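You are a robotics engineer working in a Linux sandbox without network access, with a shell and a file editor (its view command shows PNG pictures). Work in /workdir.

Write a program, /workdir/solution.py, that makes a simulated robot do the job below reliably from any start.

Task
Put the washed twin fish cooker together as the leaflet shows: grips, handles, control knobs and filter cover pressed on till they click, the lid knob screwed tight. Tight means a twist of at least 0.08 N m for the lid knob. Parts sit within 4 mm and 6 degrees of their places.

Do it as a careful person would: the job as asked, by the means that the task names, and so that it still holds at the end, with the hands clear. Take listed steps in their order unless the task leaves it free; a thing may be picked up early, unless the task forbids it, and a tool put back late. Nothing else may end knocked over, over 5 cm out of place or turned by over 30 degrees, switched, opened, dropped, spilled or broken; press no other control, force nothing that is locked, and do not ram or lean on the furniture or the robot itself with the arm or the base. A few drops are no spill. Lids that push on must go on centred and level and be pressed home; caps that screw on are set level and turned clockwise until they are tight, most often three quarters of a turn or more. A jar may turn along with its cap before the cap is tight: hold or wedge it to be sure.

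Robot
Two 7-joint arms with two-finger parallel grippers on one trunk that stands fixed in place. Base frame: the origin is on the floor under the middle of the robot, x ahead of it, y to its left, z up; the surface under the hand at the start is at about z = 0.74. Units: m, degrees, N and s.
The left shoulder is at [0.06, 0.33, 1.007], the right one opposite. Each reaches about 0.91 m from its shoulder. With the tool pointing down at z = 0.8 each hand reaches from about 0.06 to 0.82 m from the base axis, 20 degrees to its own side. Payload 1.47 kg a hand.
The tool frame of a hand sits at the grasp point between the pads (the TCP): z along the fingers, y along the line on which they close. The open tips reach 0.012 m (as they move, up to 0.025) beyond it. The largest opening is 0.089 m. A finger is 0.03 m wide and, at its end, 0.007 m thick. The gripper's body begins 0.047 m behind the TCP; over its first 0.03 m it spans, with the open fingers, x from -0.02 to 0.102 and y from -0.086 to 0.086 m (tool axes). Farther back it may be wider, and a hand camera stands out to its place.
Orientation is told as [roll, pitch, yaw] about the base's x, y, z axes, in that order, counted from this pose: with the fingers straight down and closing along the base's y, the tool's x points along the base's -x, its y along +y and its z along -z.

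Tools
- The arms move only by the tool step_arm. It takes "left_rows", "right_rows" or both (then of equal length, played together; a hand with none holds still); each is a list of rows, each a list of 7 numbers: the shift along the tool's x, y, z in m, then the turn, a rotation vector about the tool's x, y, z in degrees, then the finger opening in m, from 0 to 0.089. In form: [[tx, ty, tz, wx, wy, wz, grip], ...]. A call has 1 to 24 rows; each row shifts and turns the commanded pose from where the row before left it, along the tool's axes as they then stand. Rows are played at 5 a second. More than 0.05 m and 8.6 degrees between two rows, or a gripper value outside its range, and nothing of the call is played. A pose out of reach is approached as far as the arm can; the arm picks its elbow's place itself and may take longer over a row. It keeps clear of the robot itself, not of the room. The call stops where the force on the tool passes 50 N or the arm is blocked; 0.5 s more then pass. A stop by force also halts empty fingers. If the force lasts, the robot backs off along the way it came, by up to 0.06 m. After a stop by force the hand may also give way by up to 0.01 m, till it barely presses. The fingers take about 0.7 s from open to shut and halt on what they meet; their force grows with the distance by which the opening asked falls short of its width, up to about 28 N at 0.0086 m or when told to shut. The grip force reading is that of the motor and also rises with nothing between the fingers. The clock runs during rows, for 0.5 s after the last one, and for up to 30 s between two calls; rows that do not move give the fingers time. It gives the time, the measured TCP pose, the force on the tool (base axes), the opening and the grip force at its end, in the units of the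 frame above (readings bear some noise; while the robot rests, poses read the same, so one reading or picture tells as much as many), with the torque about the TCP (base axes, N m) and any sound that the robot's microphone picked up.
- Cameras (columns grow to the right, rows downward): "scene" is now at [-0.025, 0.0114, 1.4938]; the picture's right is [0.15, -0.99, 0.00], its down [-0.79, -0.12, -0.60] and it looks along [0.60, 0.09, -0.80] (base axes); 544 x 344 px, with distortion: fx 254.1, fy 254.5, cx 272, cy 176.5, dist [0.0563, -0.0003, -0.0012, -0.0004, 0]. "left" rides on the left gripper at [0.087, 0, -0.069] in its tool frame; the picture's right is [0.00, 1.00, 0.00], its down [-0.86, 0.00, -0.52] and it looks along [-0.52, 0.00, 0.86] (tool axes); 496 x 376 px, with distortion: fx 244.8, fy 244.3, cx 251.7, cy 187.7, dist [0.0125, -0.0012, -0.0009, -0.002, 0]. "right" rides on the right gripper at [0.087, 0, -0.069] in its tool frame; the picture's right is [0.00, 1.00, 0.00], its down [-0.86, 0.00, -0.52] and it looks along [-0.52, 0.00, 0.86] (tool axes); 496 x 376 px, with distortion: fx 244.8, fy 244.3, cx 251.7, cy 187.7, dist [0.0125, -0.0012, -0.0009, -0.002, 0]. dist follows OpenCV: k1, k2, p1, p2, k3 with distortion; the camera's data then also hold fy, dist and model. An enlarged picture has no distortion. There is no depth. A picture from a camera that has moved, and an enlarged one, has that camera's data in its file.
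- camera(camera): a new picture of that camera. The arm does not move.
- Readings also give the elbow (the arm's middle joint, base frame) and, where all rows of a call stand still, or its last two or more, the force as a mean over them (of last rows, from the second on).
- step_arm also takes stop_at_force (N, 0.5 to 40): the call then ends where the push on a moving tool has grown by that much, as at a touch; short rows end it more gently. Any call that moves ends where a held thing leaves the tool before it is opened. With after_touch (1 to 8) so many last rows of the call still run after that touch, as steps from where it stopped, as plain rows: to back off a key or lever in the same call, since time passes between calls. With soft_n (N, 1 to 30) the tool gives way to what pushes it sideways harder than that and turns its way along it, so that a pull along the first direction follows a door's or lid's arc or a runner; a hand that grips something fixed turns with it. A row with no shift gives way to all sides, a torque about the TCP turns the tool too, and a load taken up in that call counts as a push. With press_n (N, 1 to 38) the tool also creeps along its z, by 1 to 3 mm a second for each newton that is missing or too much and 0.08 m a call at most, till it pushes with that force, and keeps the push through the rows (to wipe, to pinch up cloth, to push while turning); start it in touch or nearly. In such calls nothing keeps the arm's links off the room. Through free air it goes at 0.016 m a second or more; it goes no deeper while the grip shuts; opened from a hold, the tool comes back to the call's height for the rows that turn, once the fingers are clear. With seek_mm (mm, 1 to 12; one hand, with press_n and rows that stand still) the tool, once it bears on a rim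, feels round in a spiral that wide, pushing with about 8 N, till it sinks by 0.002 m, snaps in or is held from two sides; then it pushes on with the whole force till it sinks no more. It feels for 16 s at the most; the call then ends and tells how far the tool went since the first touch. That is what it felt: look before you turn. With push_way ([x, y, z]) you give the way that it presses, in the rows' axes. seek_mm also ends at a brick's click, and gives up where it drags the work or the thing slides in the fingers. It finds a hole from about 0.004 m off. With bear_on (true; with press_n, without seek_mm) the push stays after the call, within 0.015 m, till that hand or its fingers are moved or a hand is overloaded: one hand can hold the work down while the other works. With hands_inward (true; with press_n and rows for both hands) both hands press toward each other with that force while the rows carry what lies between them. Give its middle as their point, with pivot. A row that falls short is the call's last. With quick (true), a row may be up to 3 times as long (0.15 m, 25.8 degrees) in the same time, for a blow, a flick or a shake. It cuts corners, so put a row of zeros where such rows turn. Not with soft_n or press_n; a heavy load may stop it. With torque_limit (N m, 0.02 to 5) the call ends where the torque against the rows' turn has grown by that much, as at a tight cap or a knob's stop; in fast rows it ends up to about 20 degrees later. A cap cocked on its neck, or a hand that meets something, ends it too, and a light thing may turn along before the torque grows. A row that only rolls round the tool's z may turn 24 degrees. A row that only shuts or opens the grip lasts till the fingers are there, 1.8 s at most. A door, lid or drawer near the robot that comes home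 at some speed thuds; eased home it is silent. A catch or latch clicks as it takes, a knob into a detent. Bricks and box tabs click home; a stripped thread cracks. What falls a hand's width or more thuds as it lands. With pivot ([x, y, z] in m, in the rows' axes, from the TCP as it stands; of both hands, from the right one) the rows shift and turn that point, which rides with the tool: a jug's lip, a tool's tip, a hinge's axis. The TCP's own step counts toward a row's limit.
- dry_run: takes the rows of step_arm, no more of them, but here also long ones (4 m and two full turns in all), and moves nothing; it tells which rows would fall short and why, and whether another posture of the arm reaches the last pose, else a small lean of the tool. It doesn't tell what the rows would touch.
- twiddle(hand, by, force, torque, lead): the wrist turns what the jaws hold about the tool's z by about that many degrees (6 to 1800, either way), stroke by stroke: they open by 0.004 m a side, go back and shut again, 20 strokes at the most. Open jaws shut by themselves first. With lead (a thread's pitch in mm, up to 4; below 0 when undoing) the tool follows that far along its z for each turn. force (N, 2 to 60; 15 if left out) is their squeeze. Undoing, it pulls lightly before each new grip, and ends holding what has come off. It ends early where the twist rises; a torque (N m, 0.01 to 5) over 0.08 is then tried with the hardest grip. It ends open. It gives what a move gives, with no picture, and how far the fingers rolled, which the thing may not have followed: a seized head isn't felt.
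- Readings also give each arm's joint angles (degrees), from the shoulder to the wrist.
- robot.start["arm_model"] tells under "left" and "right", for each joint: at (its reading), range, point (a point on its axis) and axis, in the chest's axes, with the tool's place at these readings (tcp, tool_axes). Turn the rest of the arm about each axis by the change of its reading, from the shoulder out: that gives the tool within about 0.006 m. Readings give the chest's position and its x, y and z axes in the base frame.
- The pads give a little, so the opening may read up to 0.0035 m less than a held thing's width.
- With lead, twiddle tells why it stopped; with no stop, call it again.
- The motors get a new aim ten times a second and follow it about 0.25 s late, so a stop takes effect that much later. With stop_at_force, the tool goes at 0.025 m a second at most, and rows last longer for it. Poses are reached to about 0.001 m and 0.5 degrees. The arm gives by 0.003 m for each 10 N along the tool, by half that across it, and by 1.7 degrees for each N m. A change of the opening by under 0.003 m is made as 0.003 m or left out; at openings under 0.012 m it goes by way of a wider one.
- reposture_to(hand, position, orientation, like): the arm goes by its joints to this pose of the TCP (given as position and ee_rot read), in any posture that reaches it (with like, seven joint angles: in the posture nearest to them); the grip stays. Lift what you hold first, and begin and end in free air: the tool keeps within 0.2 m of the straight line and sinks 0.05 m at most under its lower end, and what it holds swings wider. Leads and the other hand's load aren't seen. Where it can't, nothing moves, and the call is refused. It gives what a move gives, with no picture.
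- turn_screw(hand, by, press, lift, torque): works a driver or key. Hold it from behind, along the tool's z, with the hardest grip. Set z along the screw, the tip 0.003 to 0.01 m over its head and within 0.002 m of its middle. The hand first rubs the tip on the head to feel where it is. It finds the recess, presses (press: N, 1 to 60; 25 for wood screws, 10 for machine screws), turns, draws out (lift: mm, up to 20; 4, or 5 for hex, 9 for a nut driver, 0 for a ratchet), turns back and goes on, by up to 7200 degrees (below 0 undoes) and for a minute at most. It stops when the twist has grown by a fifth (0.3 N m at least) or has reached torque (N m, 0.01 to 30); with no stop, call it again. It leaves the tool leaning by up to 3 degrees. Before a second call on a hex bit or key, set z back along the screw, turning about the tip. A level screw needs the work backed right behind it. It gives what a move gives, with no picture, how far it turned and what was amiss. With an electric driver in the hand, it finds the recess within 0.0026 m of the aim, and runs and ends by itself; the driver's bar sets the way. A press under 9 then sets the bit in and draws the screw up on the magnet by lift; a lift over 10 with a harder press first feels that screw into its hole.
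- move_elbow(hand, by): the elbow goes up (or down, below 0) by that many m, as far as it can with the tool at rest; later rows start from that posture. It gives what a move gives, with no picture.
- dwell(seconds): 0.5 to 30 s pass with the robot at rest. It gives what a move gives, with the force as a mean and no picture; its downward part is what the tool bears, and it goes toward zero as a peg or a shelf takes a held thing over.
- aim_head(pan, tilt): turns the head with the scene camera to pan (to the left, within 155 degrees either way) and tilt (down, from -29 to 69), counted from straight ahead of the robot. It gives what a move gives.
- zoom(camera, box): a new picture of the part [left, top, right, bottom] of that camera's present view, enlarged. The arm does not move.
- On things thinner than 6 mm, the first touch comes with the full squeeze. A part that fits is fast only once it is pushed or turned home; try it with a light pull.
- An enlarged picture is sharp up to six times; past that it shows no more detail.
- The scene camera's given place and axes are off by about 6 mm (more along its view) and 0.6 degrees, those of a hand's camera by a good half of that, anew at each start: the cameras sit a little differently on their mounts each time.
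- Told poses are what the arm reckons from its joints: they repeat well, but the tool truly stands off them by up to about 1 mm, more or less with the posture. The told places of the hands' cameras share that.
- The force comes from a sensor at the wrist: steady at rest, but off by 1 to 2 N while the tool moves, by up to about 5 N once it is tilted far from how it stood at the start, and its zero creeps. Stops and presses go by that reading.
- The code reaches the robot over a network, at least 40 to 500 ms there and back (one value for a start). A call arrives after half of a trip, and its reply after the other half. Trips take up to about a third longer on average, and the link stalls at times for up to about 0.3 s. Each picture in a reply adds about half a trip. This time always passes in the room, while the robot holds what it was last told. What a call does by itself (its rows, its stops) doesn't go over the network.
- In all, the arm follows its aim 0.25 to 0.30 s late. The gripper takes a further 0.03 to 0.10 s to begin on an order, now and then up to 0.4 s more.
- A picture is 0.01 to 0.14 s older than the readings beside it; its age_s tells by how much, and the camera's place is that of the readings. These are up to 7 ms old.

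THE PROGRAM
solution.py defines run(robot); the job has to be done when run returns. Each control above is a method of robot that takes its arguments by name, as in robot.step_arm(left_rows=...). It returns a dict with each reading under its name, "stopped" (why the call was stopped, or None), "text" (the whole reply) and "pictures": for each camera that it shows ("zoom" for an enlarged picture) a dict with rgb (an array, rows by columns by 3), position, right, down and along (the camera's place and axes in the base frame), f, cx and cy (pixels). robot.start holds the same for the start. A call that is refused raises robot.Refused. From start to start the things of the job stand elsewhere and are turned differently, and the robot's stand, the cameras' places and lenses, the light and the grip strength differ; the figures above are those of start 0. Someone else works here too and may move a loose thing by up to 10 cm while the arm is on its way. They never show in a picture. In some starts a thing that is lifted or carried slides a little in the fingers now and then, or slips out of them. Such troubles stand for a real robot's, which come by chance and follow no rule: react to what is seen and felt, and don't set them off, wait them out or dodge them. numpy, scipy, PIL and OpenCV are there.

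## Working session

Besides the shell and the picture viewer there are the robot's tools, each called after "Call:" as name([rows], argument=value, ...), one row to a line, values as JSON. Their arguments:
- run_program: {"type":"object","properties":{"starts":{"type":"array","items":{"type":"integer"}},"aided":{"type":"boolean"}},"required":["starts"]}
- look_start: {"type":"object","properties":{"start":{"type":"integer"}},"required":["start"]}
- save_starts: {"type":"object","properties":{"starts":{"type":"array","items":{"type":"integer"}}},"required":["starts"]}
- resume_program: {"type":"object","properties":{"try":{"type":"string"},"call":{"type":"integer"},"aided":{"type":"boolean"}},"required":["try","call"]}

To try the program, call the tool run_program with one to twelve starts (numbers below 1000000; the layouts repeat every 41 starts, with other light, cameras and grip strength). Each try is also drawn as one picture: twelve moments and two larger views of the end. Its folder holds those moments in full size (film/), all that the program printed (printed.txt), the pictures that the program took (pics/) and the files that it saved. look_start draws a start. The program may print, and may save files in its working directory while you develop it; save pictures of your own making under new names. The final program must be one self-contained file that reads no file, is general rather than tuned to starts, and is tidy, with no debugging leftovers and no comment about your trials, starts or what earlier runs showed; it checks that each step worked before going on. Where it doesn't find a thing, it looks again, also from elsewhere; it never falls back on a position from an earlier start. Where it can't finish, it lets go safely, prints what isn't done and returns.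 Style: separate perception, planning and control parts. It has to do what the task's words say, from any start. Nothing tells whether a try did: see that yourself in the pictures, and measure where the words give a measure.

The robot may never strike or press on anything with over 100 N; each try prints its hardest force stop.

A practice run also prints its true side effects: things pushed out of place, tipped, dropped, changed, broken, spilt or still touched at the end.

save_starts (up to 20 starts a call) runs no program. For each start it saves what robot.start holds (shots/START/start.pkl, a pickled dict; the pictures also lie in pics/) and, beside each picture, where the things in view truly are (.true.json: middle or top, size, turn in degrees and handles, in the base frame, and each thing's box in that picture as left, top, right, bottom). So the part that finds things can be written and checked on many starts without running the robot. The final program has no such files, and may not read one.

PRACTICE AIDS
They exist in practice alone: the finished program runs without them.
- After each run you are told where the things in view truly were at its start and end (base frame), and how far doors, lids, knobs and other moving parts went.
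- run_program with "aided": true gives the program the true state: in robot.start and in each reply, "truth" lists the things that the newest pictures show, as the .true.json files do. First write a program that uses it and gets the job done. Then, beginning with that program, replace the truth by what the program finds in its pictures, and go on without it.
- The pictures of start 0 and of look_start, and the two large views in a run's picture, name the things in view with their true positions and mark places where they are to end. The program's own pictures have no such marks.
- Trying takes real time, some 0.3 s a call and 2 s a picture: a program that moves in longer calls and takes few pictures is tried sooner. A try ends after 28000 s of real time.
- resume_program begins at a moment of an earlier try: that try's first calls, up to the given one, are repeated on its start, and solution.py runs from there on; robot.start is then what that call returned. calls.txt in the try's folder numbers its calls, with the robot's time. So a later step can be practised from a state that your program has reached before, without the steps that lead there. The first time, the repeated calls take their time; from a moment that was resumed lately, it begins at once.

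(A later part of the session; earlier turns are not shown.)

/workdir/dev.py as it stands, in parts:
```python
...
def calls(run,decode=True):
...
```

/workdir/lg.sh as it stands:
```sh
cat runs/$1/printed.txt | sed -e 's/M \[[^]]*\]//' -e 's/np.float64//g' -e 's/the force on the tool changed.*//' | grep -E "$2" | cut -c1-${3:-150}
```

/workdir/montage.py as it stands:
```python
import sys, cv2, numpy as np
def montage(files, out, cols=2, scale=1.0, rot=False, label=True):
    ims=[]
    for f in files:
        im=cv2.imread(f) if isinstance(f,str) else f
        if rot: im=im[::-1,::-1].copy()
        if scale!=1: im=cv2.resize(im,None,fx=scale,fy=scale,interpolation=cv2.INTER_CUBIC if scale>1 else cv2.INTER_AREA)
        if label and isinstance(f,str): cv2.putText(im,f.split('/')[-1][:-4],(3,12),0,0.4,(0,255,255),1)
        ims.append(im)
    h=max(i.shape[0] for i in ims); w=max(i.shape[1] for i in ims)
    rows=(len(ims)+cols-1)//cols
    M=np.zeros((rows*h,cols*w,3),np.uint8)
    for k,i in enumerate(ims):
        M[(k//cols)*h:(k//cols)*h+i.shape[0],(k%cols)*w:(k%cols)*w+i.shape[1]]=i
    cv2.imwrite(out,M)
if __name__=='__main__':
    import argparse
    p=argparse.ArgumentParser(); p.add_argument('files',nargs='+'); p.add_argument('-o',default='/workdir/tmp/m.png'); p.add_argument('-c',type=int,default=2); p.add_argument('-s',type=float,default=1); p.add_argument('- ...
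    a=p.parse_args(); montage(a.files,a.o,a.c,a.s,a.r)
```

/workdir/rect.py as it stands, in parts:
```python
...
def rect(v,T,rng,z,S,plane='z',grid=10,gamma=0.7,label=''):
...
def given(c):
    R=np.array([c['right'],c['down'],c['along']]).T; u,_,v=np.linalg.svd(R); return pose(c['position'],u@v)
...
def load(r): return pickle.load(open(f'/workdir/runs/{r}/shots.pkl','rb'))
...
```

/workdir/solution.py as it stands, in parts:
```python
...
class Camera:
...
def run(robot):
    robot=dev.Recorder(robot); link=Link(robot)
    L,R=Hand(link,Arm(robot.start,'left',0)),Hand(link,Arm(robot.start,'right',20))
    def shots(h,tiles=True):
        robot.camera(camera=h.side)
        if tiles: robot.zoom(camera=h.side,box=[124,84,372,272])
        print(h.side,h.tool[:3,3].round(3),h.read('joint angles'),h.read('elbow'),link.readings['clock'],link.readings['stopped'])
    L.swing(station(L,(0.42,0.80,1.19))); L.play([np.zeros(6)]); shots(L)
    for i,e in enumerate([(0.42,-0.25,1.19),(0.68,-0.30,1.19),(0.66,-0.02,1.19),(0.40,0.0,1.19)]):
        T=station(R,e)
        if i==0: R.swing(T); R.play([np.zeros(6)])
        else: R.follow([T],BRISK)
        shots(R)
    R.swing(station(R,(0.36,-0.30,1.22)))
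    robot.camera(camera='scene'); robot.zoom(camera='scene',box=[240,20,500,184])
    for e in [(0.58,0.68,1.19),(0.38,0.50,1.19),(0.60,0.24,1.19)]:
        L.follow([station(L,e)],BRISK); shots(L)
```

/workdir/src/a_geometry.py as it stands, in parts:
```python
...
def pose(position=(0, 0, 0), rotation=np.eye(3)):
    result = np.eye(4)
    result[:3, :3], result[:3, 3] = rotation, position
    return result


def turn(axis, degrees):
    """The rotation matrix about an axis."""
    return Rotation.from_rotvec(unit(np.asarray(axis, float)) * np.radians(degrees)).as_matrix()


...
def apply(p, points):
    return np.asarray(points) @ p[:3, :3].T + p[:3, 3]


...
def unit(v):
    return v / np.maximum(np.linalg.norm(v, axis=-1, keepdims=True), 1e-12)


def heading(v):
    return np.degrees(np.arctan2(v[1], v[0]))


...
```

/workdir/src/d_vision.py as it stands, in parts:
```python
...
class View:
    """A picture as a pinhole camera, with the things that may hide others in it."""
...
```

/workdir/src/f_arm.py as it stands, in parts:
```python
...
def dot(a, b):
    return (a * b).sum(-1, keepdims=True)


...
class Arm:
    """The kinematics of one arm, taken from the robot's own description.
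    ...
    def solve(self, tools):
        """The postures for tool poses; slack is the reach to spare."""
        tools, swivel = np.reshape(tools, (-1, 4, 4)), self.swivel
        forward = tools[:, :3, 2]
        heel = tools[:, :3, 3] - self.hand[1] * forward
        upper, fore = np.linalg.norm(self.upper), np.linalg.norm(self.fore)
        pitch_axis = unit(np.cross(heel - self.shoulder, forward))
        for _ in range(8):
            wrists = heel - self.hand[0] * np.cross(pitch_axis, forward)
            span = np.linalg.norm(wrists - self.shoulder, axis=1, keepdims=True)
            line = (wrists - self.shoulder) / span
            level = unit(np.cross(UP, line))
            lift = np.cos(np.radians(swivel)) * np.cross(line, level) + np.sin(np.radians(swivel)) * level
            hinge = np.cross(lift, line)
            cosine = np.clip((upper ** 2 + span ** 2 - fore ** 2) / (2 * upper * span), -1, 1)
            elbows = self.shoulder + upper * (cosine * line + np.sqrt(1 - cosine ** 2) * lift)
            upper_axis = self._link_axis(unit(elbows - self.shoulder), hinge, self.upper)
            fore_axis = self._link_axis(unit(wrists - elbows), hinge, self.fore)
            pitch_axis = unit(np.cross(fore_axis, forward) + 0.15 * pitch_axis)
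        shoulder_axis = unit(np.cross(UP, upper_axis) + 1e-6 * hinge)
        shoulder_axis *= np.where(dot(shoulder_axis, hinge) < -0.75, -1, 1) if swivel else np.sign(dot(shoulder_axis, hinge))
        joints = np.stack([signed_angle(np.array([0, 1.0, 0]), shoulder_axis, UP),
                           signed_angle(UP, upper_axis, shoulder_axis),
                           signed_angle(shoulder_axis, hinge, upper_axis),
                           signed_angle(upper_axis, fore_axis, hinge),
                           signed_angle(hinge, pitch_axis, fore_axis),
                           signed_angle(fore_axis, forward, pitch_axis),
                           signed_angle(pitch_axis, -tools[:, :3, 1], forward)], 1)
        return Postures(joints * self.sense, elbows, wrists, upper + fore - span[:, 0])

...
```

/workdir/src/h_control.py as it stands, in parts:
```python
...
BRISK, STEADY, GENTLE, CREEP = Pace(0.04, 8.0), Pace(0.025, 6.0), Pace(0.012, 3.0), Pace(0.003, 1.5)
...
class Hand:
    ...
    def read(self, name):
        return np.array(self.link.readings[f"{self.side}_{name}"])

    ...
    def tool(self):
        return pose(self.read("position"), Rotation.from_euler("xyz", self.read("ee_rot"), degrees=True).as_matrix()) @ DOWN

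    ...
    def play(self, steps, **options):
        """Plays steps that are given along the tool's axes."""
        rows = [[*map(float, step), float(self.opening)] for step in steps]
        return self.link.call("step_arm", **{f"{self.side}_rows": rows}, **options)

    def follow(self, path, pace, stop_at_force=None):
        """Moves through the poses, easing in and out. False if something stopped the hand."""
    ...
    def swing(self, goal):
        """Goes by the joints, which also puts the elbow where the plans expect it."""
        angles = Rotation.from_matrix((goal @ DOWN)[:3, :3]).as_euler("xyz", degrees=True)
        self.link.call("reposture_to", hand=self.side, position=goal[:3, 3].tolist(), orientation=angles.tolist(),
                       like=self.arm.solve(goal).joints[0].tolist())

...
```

View /workdir/tmp/m.png

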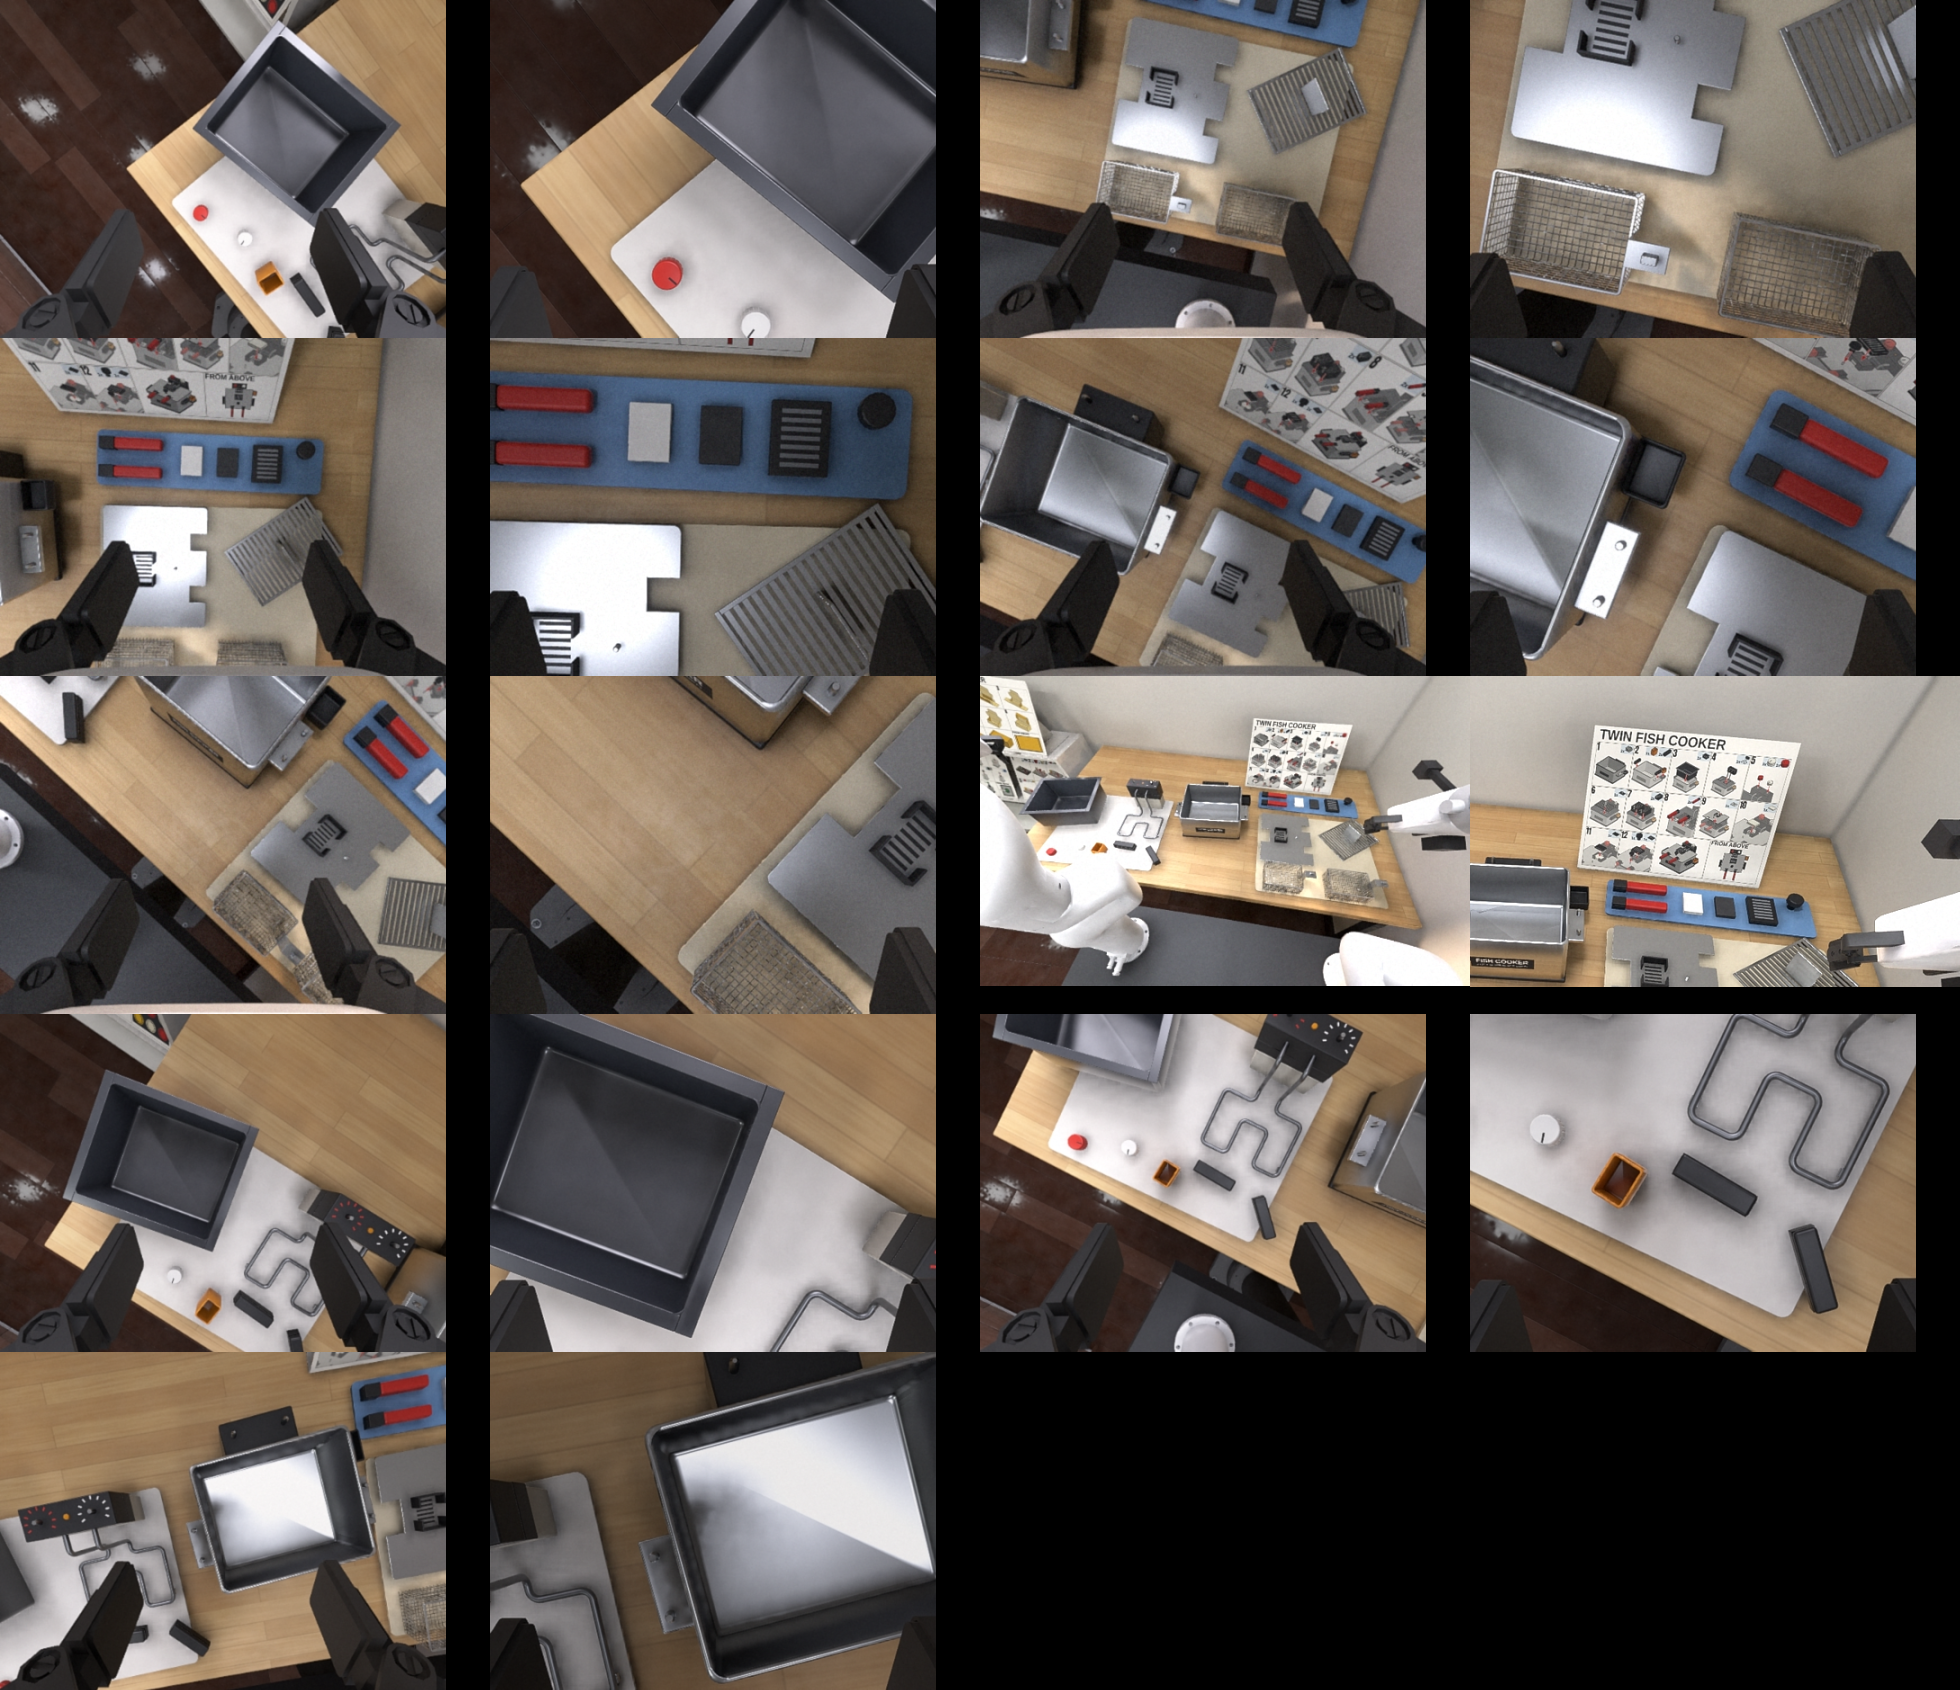

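```bash
cd /workdir
python3 - <<'E'
import pickle,json,glob
P=pickle.load(open('/workdir/tmp/fit7.pkl','rb'))[2]
for n,p in P.items(): print(n,' '.join(f'{k}={v:.1f}' for k,v in p.items()))
sz={}
for f in glob.glob('/workdir/shots/*/pics/*.true.json'):
    for t in json.load(open(f))['things']: sz.setdefault(t['name'],set()).add(tuple(t['size']))
print(sz)
E
cat > tmp/t.py <<'E'
import sys; sys.path.insert(0,'/workdir')
from rect import *
import dev
for r in ('019_start7',):
    C=dev.calls(r)
    ps=[p for n,kw,rep in C[1:] for p in (rep.get('pictures') or {}).values()]
    ims=[rect(View(ps[i],given(ps[i])),np.eye(4),(450,1000,-620,150),740,0.9,grid=50) for i in (4,6,10)]
    montage(ims,'tmp/m.png',3)
E
python3 tmp/t.py
```

```text
housing W=236.5 D=198.4 wi=230.0 di=190.0 H=125.0 bw=241.6 bd=202.7 bz=-1.1 bh=16.5 kw=118.8 ky=154.9 kz0=2.5 kz=94.0 hx=40.0 hy=131.4 hd=8.2 hz=115.2 tx=149.8 ty=39.1 tc=-20.3 pc=-20.8 tz=89.3 tt=1.5 px=140.1 py=25.0 pd=7.1 pd2=6.1 pz=102.9 cx0=119.5 cx1=162.2 cy0=43.9 cy1=95.5 cz0=62.1 cz=80.1
pot W=245.4 D=205.5 H=99.8 wi=216.8 di=176.8 wo=226.2 do=183.3
heater W=129.1 y0=64.6 y1=112.0 z0=82.4 H=128.2 sx=38.0 sy=88.3 sd=6.1 sz=138.1 r0=16.9 r1=22.2 tw=2.5 ux=20.9 uz=108.3 uy=32.4 ez=10.1 ey1=2.7 ex=82.0 ey0=-110.3 ix=28.0 iy=-37.2 td=7.4 lr=4.0 lz=129.6
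lid W=245.3 D=205.3 nx=33.5 ny=65.7 f0=35.7 f1=70.3 fy=-69.7 z0=6.6 z1=10.5 ox=32.9 oy=24.9 ix=30.0 iy=22.0 g=12.3 cy=22.1 fz=28.8 sw=3.9 sl=31.8 sp=8.4 ty=-41.7 td=5.8 tz=21.7
guard W=200.3 D=139.3 H=2.6 sw=6.5 sl=132.0 sp=11.8 bz=4.3 ft=3.4 fl=59.0 fz=58.8
basket W=90.3 D=130.1 H=59.0 t=2.0 tw=22.8 y0=-101.6 y1=-63.6 tz=83.4 tt=3.5 pw=7.7 pl=13.9 py=-87.9 pz=93.8
cup W=32.7 D=42.5 H=39.9 t=2.9
grip W=23.0 D=83.4 h=14.3 W2=23.0 D2=83.2 H=23.3
knob d=29.4 H=16.7 w=2.2 r0=2.6 r1=12.6
handle W=23.4 y1=30.8 y2=60.4 H=17.6 w=21.5 y0=-58.6 z0=1.2 z1=16.3
filt W=56.7 D=40.6 H=8.7
cover W=73.6 D=57.5 H=12.1 sw=4.3 sl=38.3 sp=8.7
lidknob d=33.4 h=15.2 H=28.3 ds=17.5
{'fish cooker housing': {(0.313, 0.258, 0.125)}, 'enamel oil pot': {(0.246, 0.206, 0.1)}, 'heater unit': {(0.174, 0.222, 0.138)}, 'element guard': {(0.2, 0.14, 0.06)}, 'small fry basket': {(0.091, 0.167, 0.094)}, 'drip cup': {(0.033, 0.043, 0.04)}, 'fish cooker lid': {(0.246, 0.206, 0.03)}, 'grease filter': {(0.057, 0.041, 0.009)}, 'charcoal filter': {(0.057, 0.041, 0.009)}, 'red heat knob': {(0.03, 0.03, 0.017)}, 'white timer knob': {(0.03, 0.03, 0.017)}, 'basket handle': {(0.024, 0.12, 0.018)}, 'side grip': {(0.024, 0.084, 0.024)}, 'filter cover': {(0.074, 0.058, 0.012)}}
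```

View /workdir/tmp/m.png

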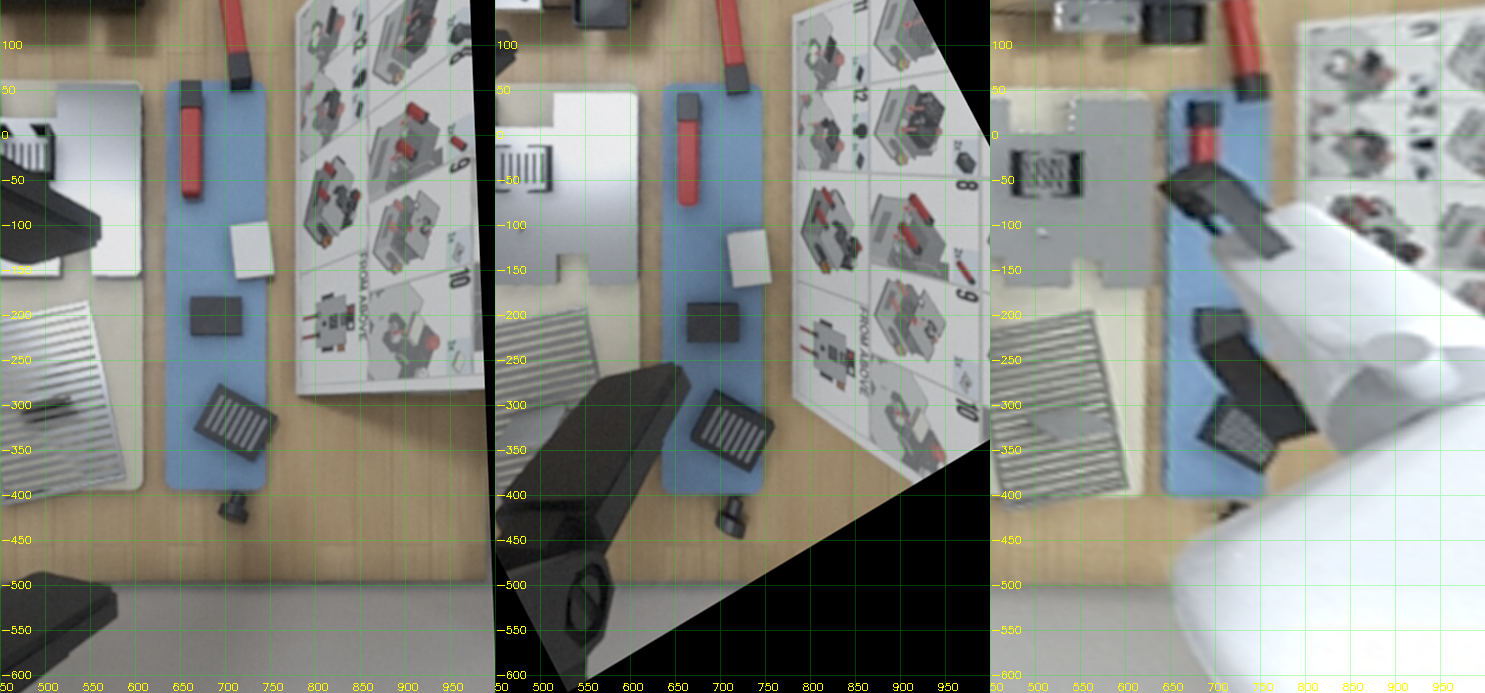

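```bash
cd /workdir; cat > tmp/t.py <<'E'
import sys; sys.path.insert(0,'/workdir')
import dev,pickle
for f in ('a_geometry','f_arm'): exec(open(f'/workdir/src/{f}.py').read())
DOWN=pose(rotation=np.diag([-1.,1,-1]))
def frames(A,q):
    M=np.eye(4); out=[]
    for p,a,t in zip(A.points,A.axes,q):
        out.append((apply(M,p),M[:3,:3]@a)); R=turn(a,t); M=M@pose(p-R@p,R)
    return out
def ext(A,q,h=0.075,r=0.045):
    F=frames(A,q); e,ax=F[3]; w,pa=F[5]
    ax=ax*np.sign(-ax[1])
    return e[1]+ax[1]*h-r, e[1], ax[1], w[1]
st=pickle.load(open('/workdir/shots/7/start.pkl','rb')); A=Arm(st,'right',20)
print(np.round(A.points,3),np.round(A.axes,2),A.sense)
for q,c in (([44.3,-21.9,-9.4,114.6,-2,85.3,-131.7],'contact'),([29,-33.3,10.5,136.6,9.4,48.5,-7.1],'contact'),([54.1,-19.7,-16.1,111.4,-5.4,87.7,-140.9],'free'),([35.1,-31,7.4,135.8,6.4,47,-5],'free'),([13,-1.9,-10.1,109.6,-.4,44.2,.8],'free')):
    F=frames(A,q); print(c,np.round(F[3][0],3),np.round(F[3][1],2),np.round(ext(A,q),3))
for n in range(20):
    st=pickle.load(open(f'/workdir/shots/{n}/start.pkl','rb')); q0=np.array(st['right_joint angles'])
    T=pose(st['right_position'],Rotation.from_euler('xyz',st['right_ee_rot'],degrees=True).as_matrix())@DOWN
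    A=Arm(st,'right',30); q1=A.solve(T).joints[0]
    print(n,st['right_position'],q0,q1.round(),np.round([ext(A,q0+(q1-q0)*t)[0] for t in (0,.1,.25,.5,1)],3), 'L',st['left_position'],st['left_joint angles'][6])
E
python3 tmp/t.py
```

```text
[[ 0.06  -0.33   1.007]
 [ 0.06  -0.33   1.007]
 [ 0.06  -0.33   1.3  ]
 [ 0.113 -0.33   1.3  ]
 [ 0.035 -0.33   1.643]
 [ 0.035 -0.33   1.643]
 [-0.041 -0.33   1.74 ]] [[ 0.  0.  1.]
 [-0.  1.  0.]
 [ 0.  0.  1.]
 [-0.  1. -0.]
 [-0.  0.  1.]
 [-0.  1. -0.]
 [-0.  0.  1.]] [1. 1. 1. 1. 1. 1. 1.]
contact [ 0.022 -0.379  1.298] [-0.58  0.81  0.06] [-0.485 -0.379 -0.812 -0.18 ]
contact [-0.047 -0.379  1.28 ] [-0.61  0.79 -0.1 ] [-0.483 -0.379 -0.786 -0.164]
free [ 0.042 -0.38   1.3  ] [-0.63  0.77  0.09] [-0.483 -0.38  -0.775 -0.168]
free [-0.031 -0.386  1.285] [-0.66  0.75 -0.07] [-0.487 -0.386 -0.748 -0.154]
free [ 0.103 -0.33   1.302] [-0.05  1.    0.01] [-0.449 -0.33  -0.999 -0.311]
0 [0.3669, -0.1379, 1.1094] [  40.5  -22.1   -6.5  115.2   -2.7   86.7 -145.4] [ -21.  -31.   39.  115.   19.   90. -167.] [-0.481 -0.477 -0.467 -0.443 -0.372] L [0.412, 0.2117, 1.0696] -139.4
1 [0.4364, -0.2595, 1.0313] [  54.6  -24.1  -36.9  124.7  -14.7   75.4 -156.1] [ 131.   31. -132.  124.   23.   78.  170.] [-0.528 -0.515 -0.486 -0.425 -0.329] L [0.3667, 0.1376, 1.1091] -139.1
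2 [0.4257, -0.1829, 1.0633] [  43.6  -17.5  -18.4  118.    -5.7   78.7 -152.8] [ 139.   29. -130.  117.   21.   83. -178.] [-0.482 -0.475 -0.454 -0.403 -0.342] L [0.3627, 0.148, 1.0952] -142.6
3 [0.44, -0.1434, 1.0179] [  57.7  -12.1  -28.9  119.7   -6.1   71.1 -148.7] [ 132.   27. -118.  119.   25.   76. -175.] [-0.468 -0.455 -0.432 -0.387 -0.328] L [0.4144, 0.207, 1.0293] -157.7
4 [0.3526, -0.1703, 1.1168] [  27.8  -27.     0.6  118.     0.3   89.  -151.7] [ -18.  -34.   32.  117.   17.   93. -170.] [-0.481 -0.474 -0.463 -0.439 -0.38 ] L [0.4261, 0.1812, 1.0553] -153.9
5 [0.4436, -0.1319, 1.0333] [  57.9  -10.4  -28.1  115.8   -5.1   73.4 -148.4] [ 130.   26. -116.  115.   24.   78. -173.] [-0.459 -0.447 -0.425 -0.384 -0.328] L [0.3419, 0.1912, 1.1136] -137.3
6 [0.4284, -0.176, 1.0382] [  82.1  -25.9  -49.1  120.5  -19.8   77.9 -139.8] [ 138.   29. -127.  120.   23.   79. -178.] [-0.534 -0.513 -0.478 -0.419 -0.338] L [0.4378, 0.1501, 1.0634] -151.9
7 [0.3727, -0.1201, 1.1159] [  54.1  -19.8  -16.1  111.4   -5.4   87.7 -140.9] [ 156.   29. -137.  111.   19.   91. -165.] [-0.484 -0.473 -0.447 -0.394 -0.367] L [0.4404, 0.1428, 1.0289] -139.2
8 [0.3979, -0.2362, 1.0628] [  50.2  -28.8  -26.9  124.9  -12.8   81.4 -151.9] [-35. -34.  38. 124.  20.  84. 176.] [-0.533 -0.523 -0.503 -0.458 -0.346] L [0.4318, 0.1656, 1.0652] -153.0
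9 [0.4341, -0.1612, 1.0724] [  56.6  -15.4  -27.9  113.6   -7.3   80.2 -149.2] [ 136.   27. -126.  113.   22.   84. -175.] [-0.481 -0.469 -0.446 -0.399 -0.34 ] L [0.4308, 0.1707, 1.0334] -147.5
10 [0.4768, -0.3351, 1.0563] [  64.8  -23.6  -54.3  114.4  -19.3   80.5 -163.9] [ 109.   27. -123.  114.   23.   82.  159.] [-0.543 -0.527 -0.499 -0.443 -0.326] L [0.3868, 0.0576, 1.0665] -141.1
11 [0.4097, -0.2156, 1.073] [  28.8  -21.8   -8.7  120.8   -3.2   80.8 -158.7] [ 143.   31. -138.  120.   20.   85.  178.] [-0.481 -0.484 -0.469 -0.413 -0.347] L [0.4231, 0.1873, 1.0524] -154.5
12 [0.3968, -0.2389, 1.0744] [  76.3  -39.1  -43.   122.1  -25.5   88.9 -138.9] [-35. -34.  37. 123.  19.  86. 176.] [-0.586 -0.579 -0.558 -0.496 -0.347] L [0.4438, 0.1311, 1.0359] -149.2
13 [0.3624, -0.1492, 1.0908] [  58.4  -26.5  -21.   119.9   -9.2   85.  -139.8] [ -20.  -33.   37.  119.   19.   88. -168.] [-0.516 -0.512 -0.5   -0.468 -0.373] L [0.3798, 0.0968, 1.1131] -140.9
14 [0.4183, -0.198, 1.0534] [  35.3  -19.5  -12.7  121.8   -4.3   77.2 -155.8] [ 141.   30. -134.  121.   22.   82. -180.] [-0.482 -0.479 -0.46  -0.406 -0.342] L [0.4055, 0.2234, 1.0625] -152.2
15 [0.3627, -0.1472, 1.0826] [  35.3  -24.2   -3.3  121.4   -1.4   82.8 -147.6] [ -20.  -33.   38.  121.   19.   87. -168.] [-0.483 -0.477 -0.466 -0.441 -0.372] L [0.4222, 0.1909, 1.0819] -141.7
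16 [0.3566, -0.1616, 1.1155] [  30.7  -25.6   -0.8  117.2   -0.3   88.5 -150. ] [ -19.  -33.   34.  116.   18.   92. -169.] [-0.481 -0.475 -0.464 -0.44  -0.378] L [0.414, 0.2064, 1.0688] -136.4
17 [0.3507, -0.1747, 1.1093] [  63.3  -32.   -24.7  119.6  -12.8   89.9 -138. ] [ -18.  -35.   31.  119.   17.   92. -171.] [-0.542 -0.536 -0.522 -0.485 -0.38 ] L [0.454, 0.0909, 1.0433] -148.8
18 [0.4167, -0.1999, 1.0272] [  34.8  -19.6  -12.9  126.1   -4.2   73.2 -156.1] [ 141.   31. -132.  125.   23.   78.  179.] [-0.482 -0.479 -0.46  -0.404 -0.339] L [0.4384, 0.1493, 1.0412] -143.4
19 [0.352, -0.1717, 1.1158] [  27.8  -27.3    0.5  118.4    0.2   88.9 -151.8] [ -18.  -34.   32.  118.   17.   92. -170.] [-0.482 -0.475 -0.464 -0.44  -0.38 ] L [0.3612, 0.1509, 1.1159] -142.0
```

```bash
cd /workdir && python3 - <<'E'
p='/workdir/src/f_arm.py'; s=open(p).read()
old=s[s.index("        shoulder_axis = unit(np.cross(UP, upper_axis) + 1e-6 * hinge)"):s.index("        joints = np.stack([signed_angle")]
s=s.replace(old,"""        shoulder_axis = unit(np.cross(UP, upper_axis) + 1e-6 * hinge)
        shoulder_axis *= np.where(dot(shoulder_axis, hinge) < 0, -1, 1)
""")
open(p,'w').write(s)
E
cat > tmp/t.py <<'E'
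import sys; sys.path.insert(0,'/workdir')
import dev,pickle
for f in ('a_geometry','f_arm'): exec(open(f'/workdir/src/{f}.py').read())
DOWN=pose(rotation=np.diag([-1.,1,-1]))
def frames(A,q):
    M=np.eye(4); out=[]
    for p,a,t in zip(A.points,A.axes,q):
        out.append((apply(M,p),M[:3,:3]@a)); R=turn(a,t); M=M@pose(p-R@p,R)
    return out
def ext(A,q,h=0.075,r=0.045):
    F=frames(A,q); e,ax=F[3]
    return e[1]-abs(ax[1])*h-r
def station(A,eye,roll=0,lean=28):
    az=heading(np.array(eye)-A.shoulder)
    R=turn(UP,az+roll)@turn((0,1,0),-lean)@turn(UP,180)@DOWN[:3,:3]
    return pose(np.array(eye)-R@[.087,0,-.069],R)
for eye in ((0.66,-0.02,1.19),(0.70,-0.05,1.19),(0.55,0.0,1.19),(0.45,-0.25,1.19)):
  for sw in (15,25,35):
    w=[]
    for n in range(20):
        st=pickle.load(open(f'/workdir/shots/{n}/start.pkl','rb')); q0=np.array(st['right_joint angles'])
        A=Arm(st,'right',sw); q1=A.solve(station(A,eye)).joints[0]
        e=np.array([ext(A,q0+(q1-q0)*t) for t in np.linspace(0,1,21)]); w.append(((e[1]-e[0])*1e3,(e.min()-e[0])*1e3))
    print(eye,sw,q1.round(),'first step min %.1f  worst %.1f end %.3f'%(*np.min(w,0),e[-1]))
A=Arm(st,'right',25)
for r in (0.3,0.4,0.5,0.55,0.6,0.65,0.7):
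    print(r,[ (A.solve(pose((0.06+r*np.cos(az),-0.33+r*np.sin(az),0.85),turn(UP,180+np.degrees(az))@DOWN[:3,:3])).joints[0].round().tolist()) for az in (0,0.8)],
     [round(ext(A,A.solve(pose((0.06+r*np.cos(az),-0.33+r*np.sin(az),0.85),turn(UP,180+np.degrees(az))@DOWN[:3,:3])).joints[0]),3) for az in (-0.2,0,0.8)])
E
python3 tmp/t.py | sed 's/np.float64//g'
```

```text
(0.66, -0.02, 1.19) 15 [ 78.  15. -58.  96.  19.  48. -12.] first step min -0.4  worst -0.4 end -0.350
(0.66, -0.02, 1.19) 25 [ 88.  22. -72.  95.  31.  51. -19.] first step min -0.7  worst -0.7 end -0.317
(0.66, -0.02, 1.19) 35 [ 92.  30. -81.  95.  41.  56. -25.] first step min -0.4  worst -0.4 end -0.284
(0.7, -0.05, 1.19) 15 [ 62.  18. -46.  90.  19.  50. -11.] first step min 1.2  worst 0.0 end -0.349
(0.7, -0.05, 1.19) 25 [ 74.  25. -63.  89.  30.  53. -18.] first step min 0.6  worst 0.0 end -0.317
(0.7, -0.05, 1.19) 35 [ 79.  31. -74.  88.  41.  57. -23.] first step min 0.6  worst 0.0 end -0.286
(0.55, 0.0, 1.19) 15 [-28. -15.  57. 115.  19.  46. -13.] first step min 1.2  worst 0.0 end -0.380
(0.55, 0.0, 1.19) 25 [-42. -22.  66. 114.  31.  49. -21.] first step min -0.2  worst -0.2 end -0.344
(0.55, 0.0, 1.19) 35 [-49. -30.  69. 113.  41.  54. -28.] first step min -1.9  worst -2.8 end -0.308
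(0.45, -0.25, 1.19) 15 [ -4. -48.  11. 146.  13.  55. -11.] first step min -7.9  worst -39.0 end -0.428
(0.45, -0.25, 1.19) 25 [-14. -50.  18. 145.  22.  57. -18.] first step min -8.2  worst -34.6 end -0.387
(0.45, -0.25, 1.19) 35 [-23. -53.  24. 144.  30.  60. -25.] first step min -8.7  worst -32.4 end -0.345
0.3 [[-45.0, -32.0, 48.0, 159.0, 32.0, 48.0, -24.0], [1.0, -32.0, 48.0, 159.0, 32.0, 48.0, -24.0]] [(-0.316), (-0.327), (-0.387)]
0.4 [[-85.0, -24.0, 84.0, 139.0, 33.0, 48.0, -25.0], [-39.0, -24.0, 84.0, 139.0, 33.0, 48.0, -25.0]] [(-0.333), (-0.324), (-0.31)]
0.5 [[57.0, 28.0, -62.0, 118.0, 32.0, 52.0, -22.0], [103.0, 28.0, -62.0, 118.0, 32.0, 52.0, -22.0]] [(-0.36), (-0.334), (-0.258)]
0.55 [[43.0, 33.0, -50.0, 106.0, 30.0, 56.0, -20.0], [89.0, 33.0, -50.0, 106.0, 30.0, 56.0, -20.0]] [(-0.377), (-0.344), (-0.237)]
0.6 [[32.0, 39.0, -41.0, 92.0, 29.0, 60.0, -17.0], [78.0, 39.0, -41.0, 92.0, 29.0, 60.0, -17.0]] [(-0.397), (-0.357), (-0.22)]
0.65 [[23.0, 47.0, -35.0, 75.0, 27.0, 66.0, -14.0], [69.0, 47.0, -35.0, 75.0, 27.0, 66.0, -14.0]] [(-0.422), (-0.376), (-0.207)]
0.7 [[13.0, 60.0, -29.0, 50.0, 26.0, 75.0, -9.0], [59.0, 60.0, -29.0, 50.0, 26.0, 75.0, -9.0]] [(-0.459), (-0.406), (-0.201)]
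```

```bash
cd /workdir && python3 - <<'E'
p='/workdir/src/f_arm.py'; s=open(p).read()
s=s.replace("""        shoulder_axis *= np.where(dot(shoulder_axis, hinge) < 0, -1, 1)
""","""        if not swivel:
            shoulder_axis *= np.sign(dot(shoulder_axis, hinge))
""")
open(p,'w').write(s)
p='/workdir/solution.py'; s=open(p).read()
s=s[:s.index("    L.swing(station")]+'''    L.swing(station(L,(0.44,0.78,1.19))); L.play([np.zeros(6)]); shots(L)
    R.swing(station(R,(0.70,-0.04,1.19))); R.play([np.zeros(6)]); shots(R)
    for e in [(0.68,-0.30,1.19),(0.42,-0.26,1.19)]:
        R.follow([station(R,e)],BRISK); shots(R)
    for e in [(0.60,0.64,1.19),(0.38,0.50,1.19),(0.62,0.25,1.19),(0.42,0.04,1.19)]:
        L.follow([station(L,e)],BRISK); shots(L)
'''
s=s.replace("        print(h.side,h.tool[:3,3].round(3),h.read('joint angles'),h.read('elbow'),link.readings['clock'],link.readings['stopped'])","        if 'so far' in link.readings['text']: print(h.side,link.readings['text'][-200:])")
open(p,'w').write(s)
E
```

```text
(no output)
```

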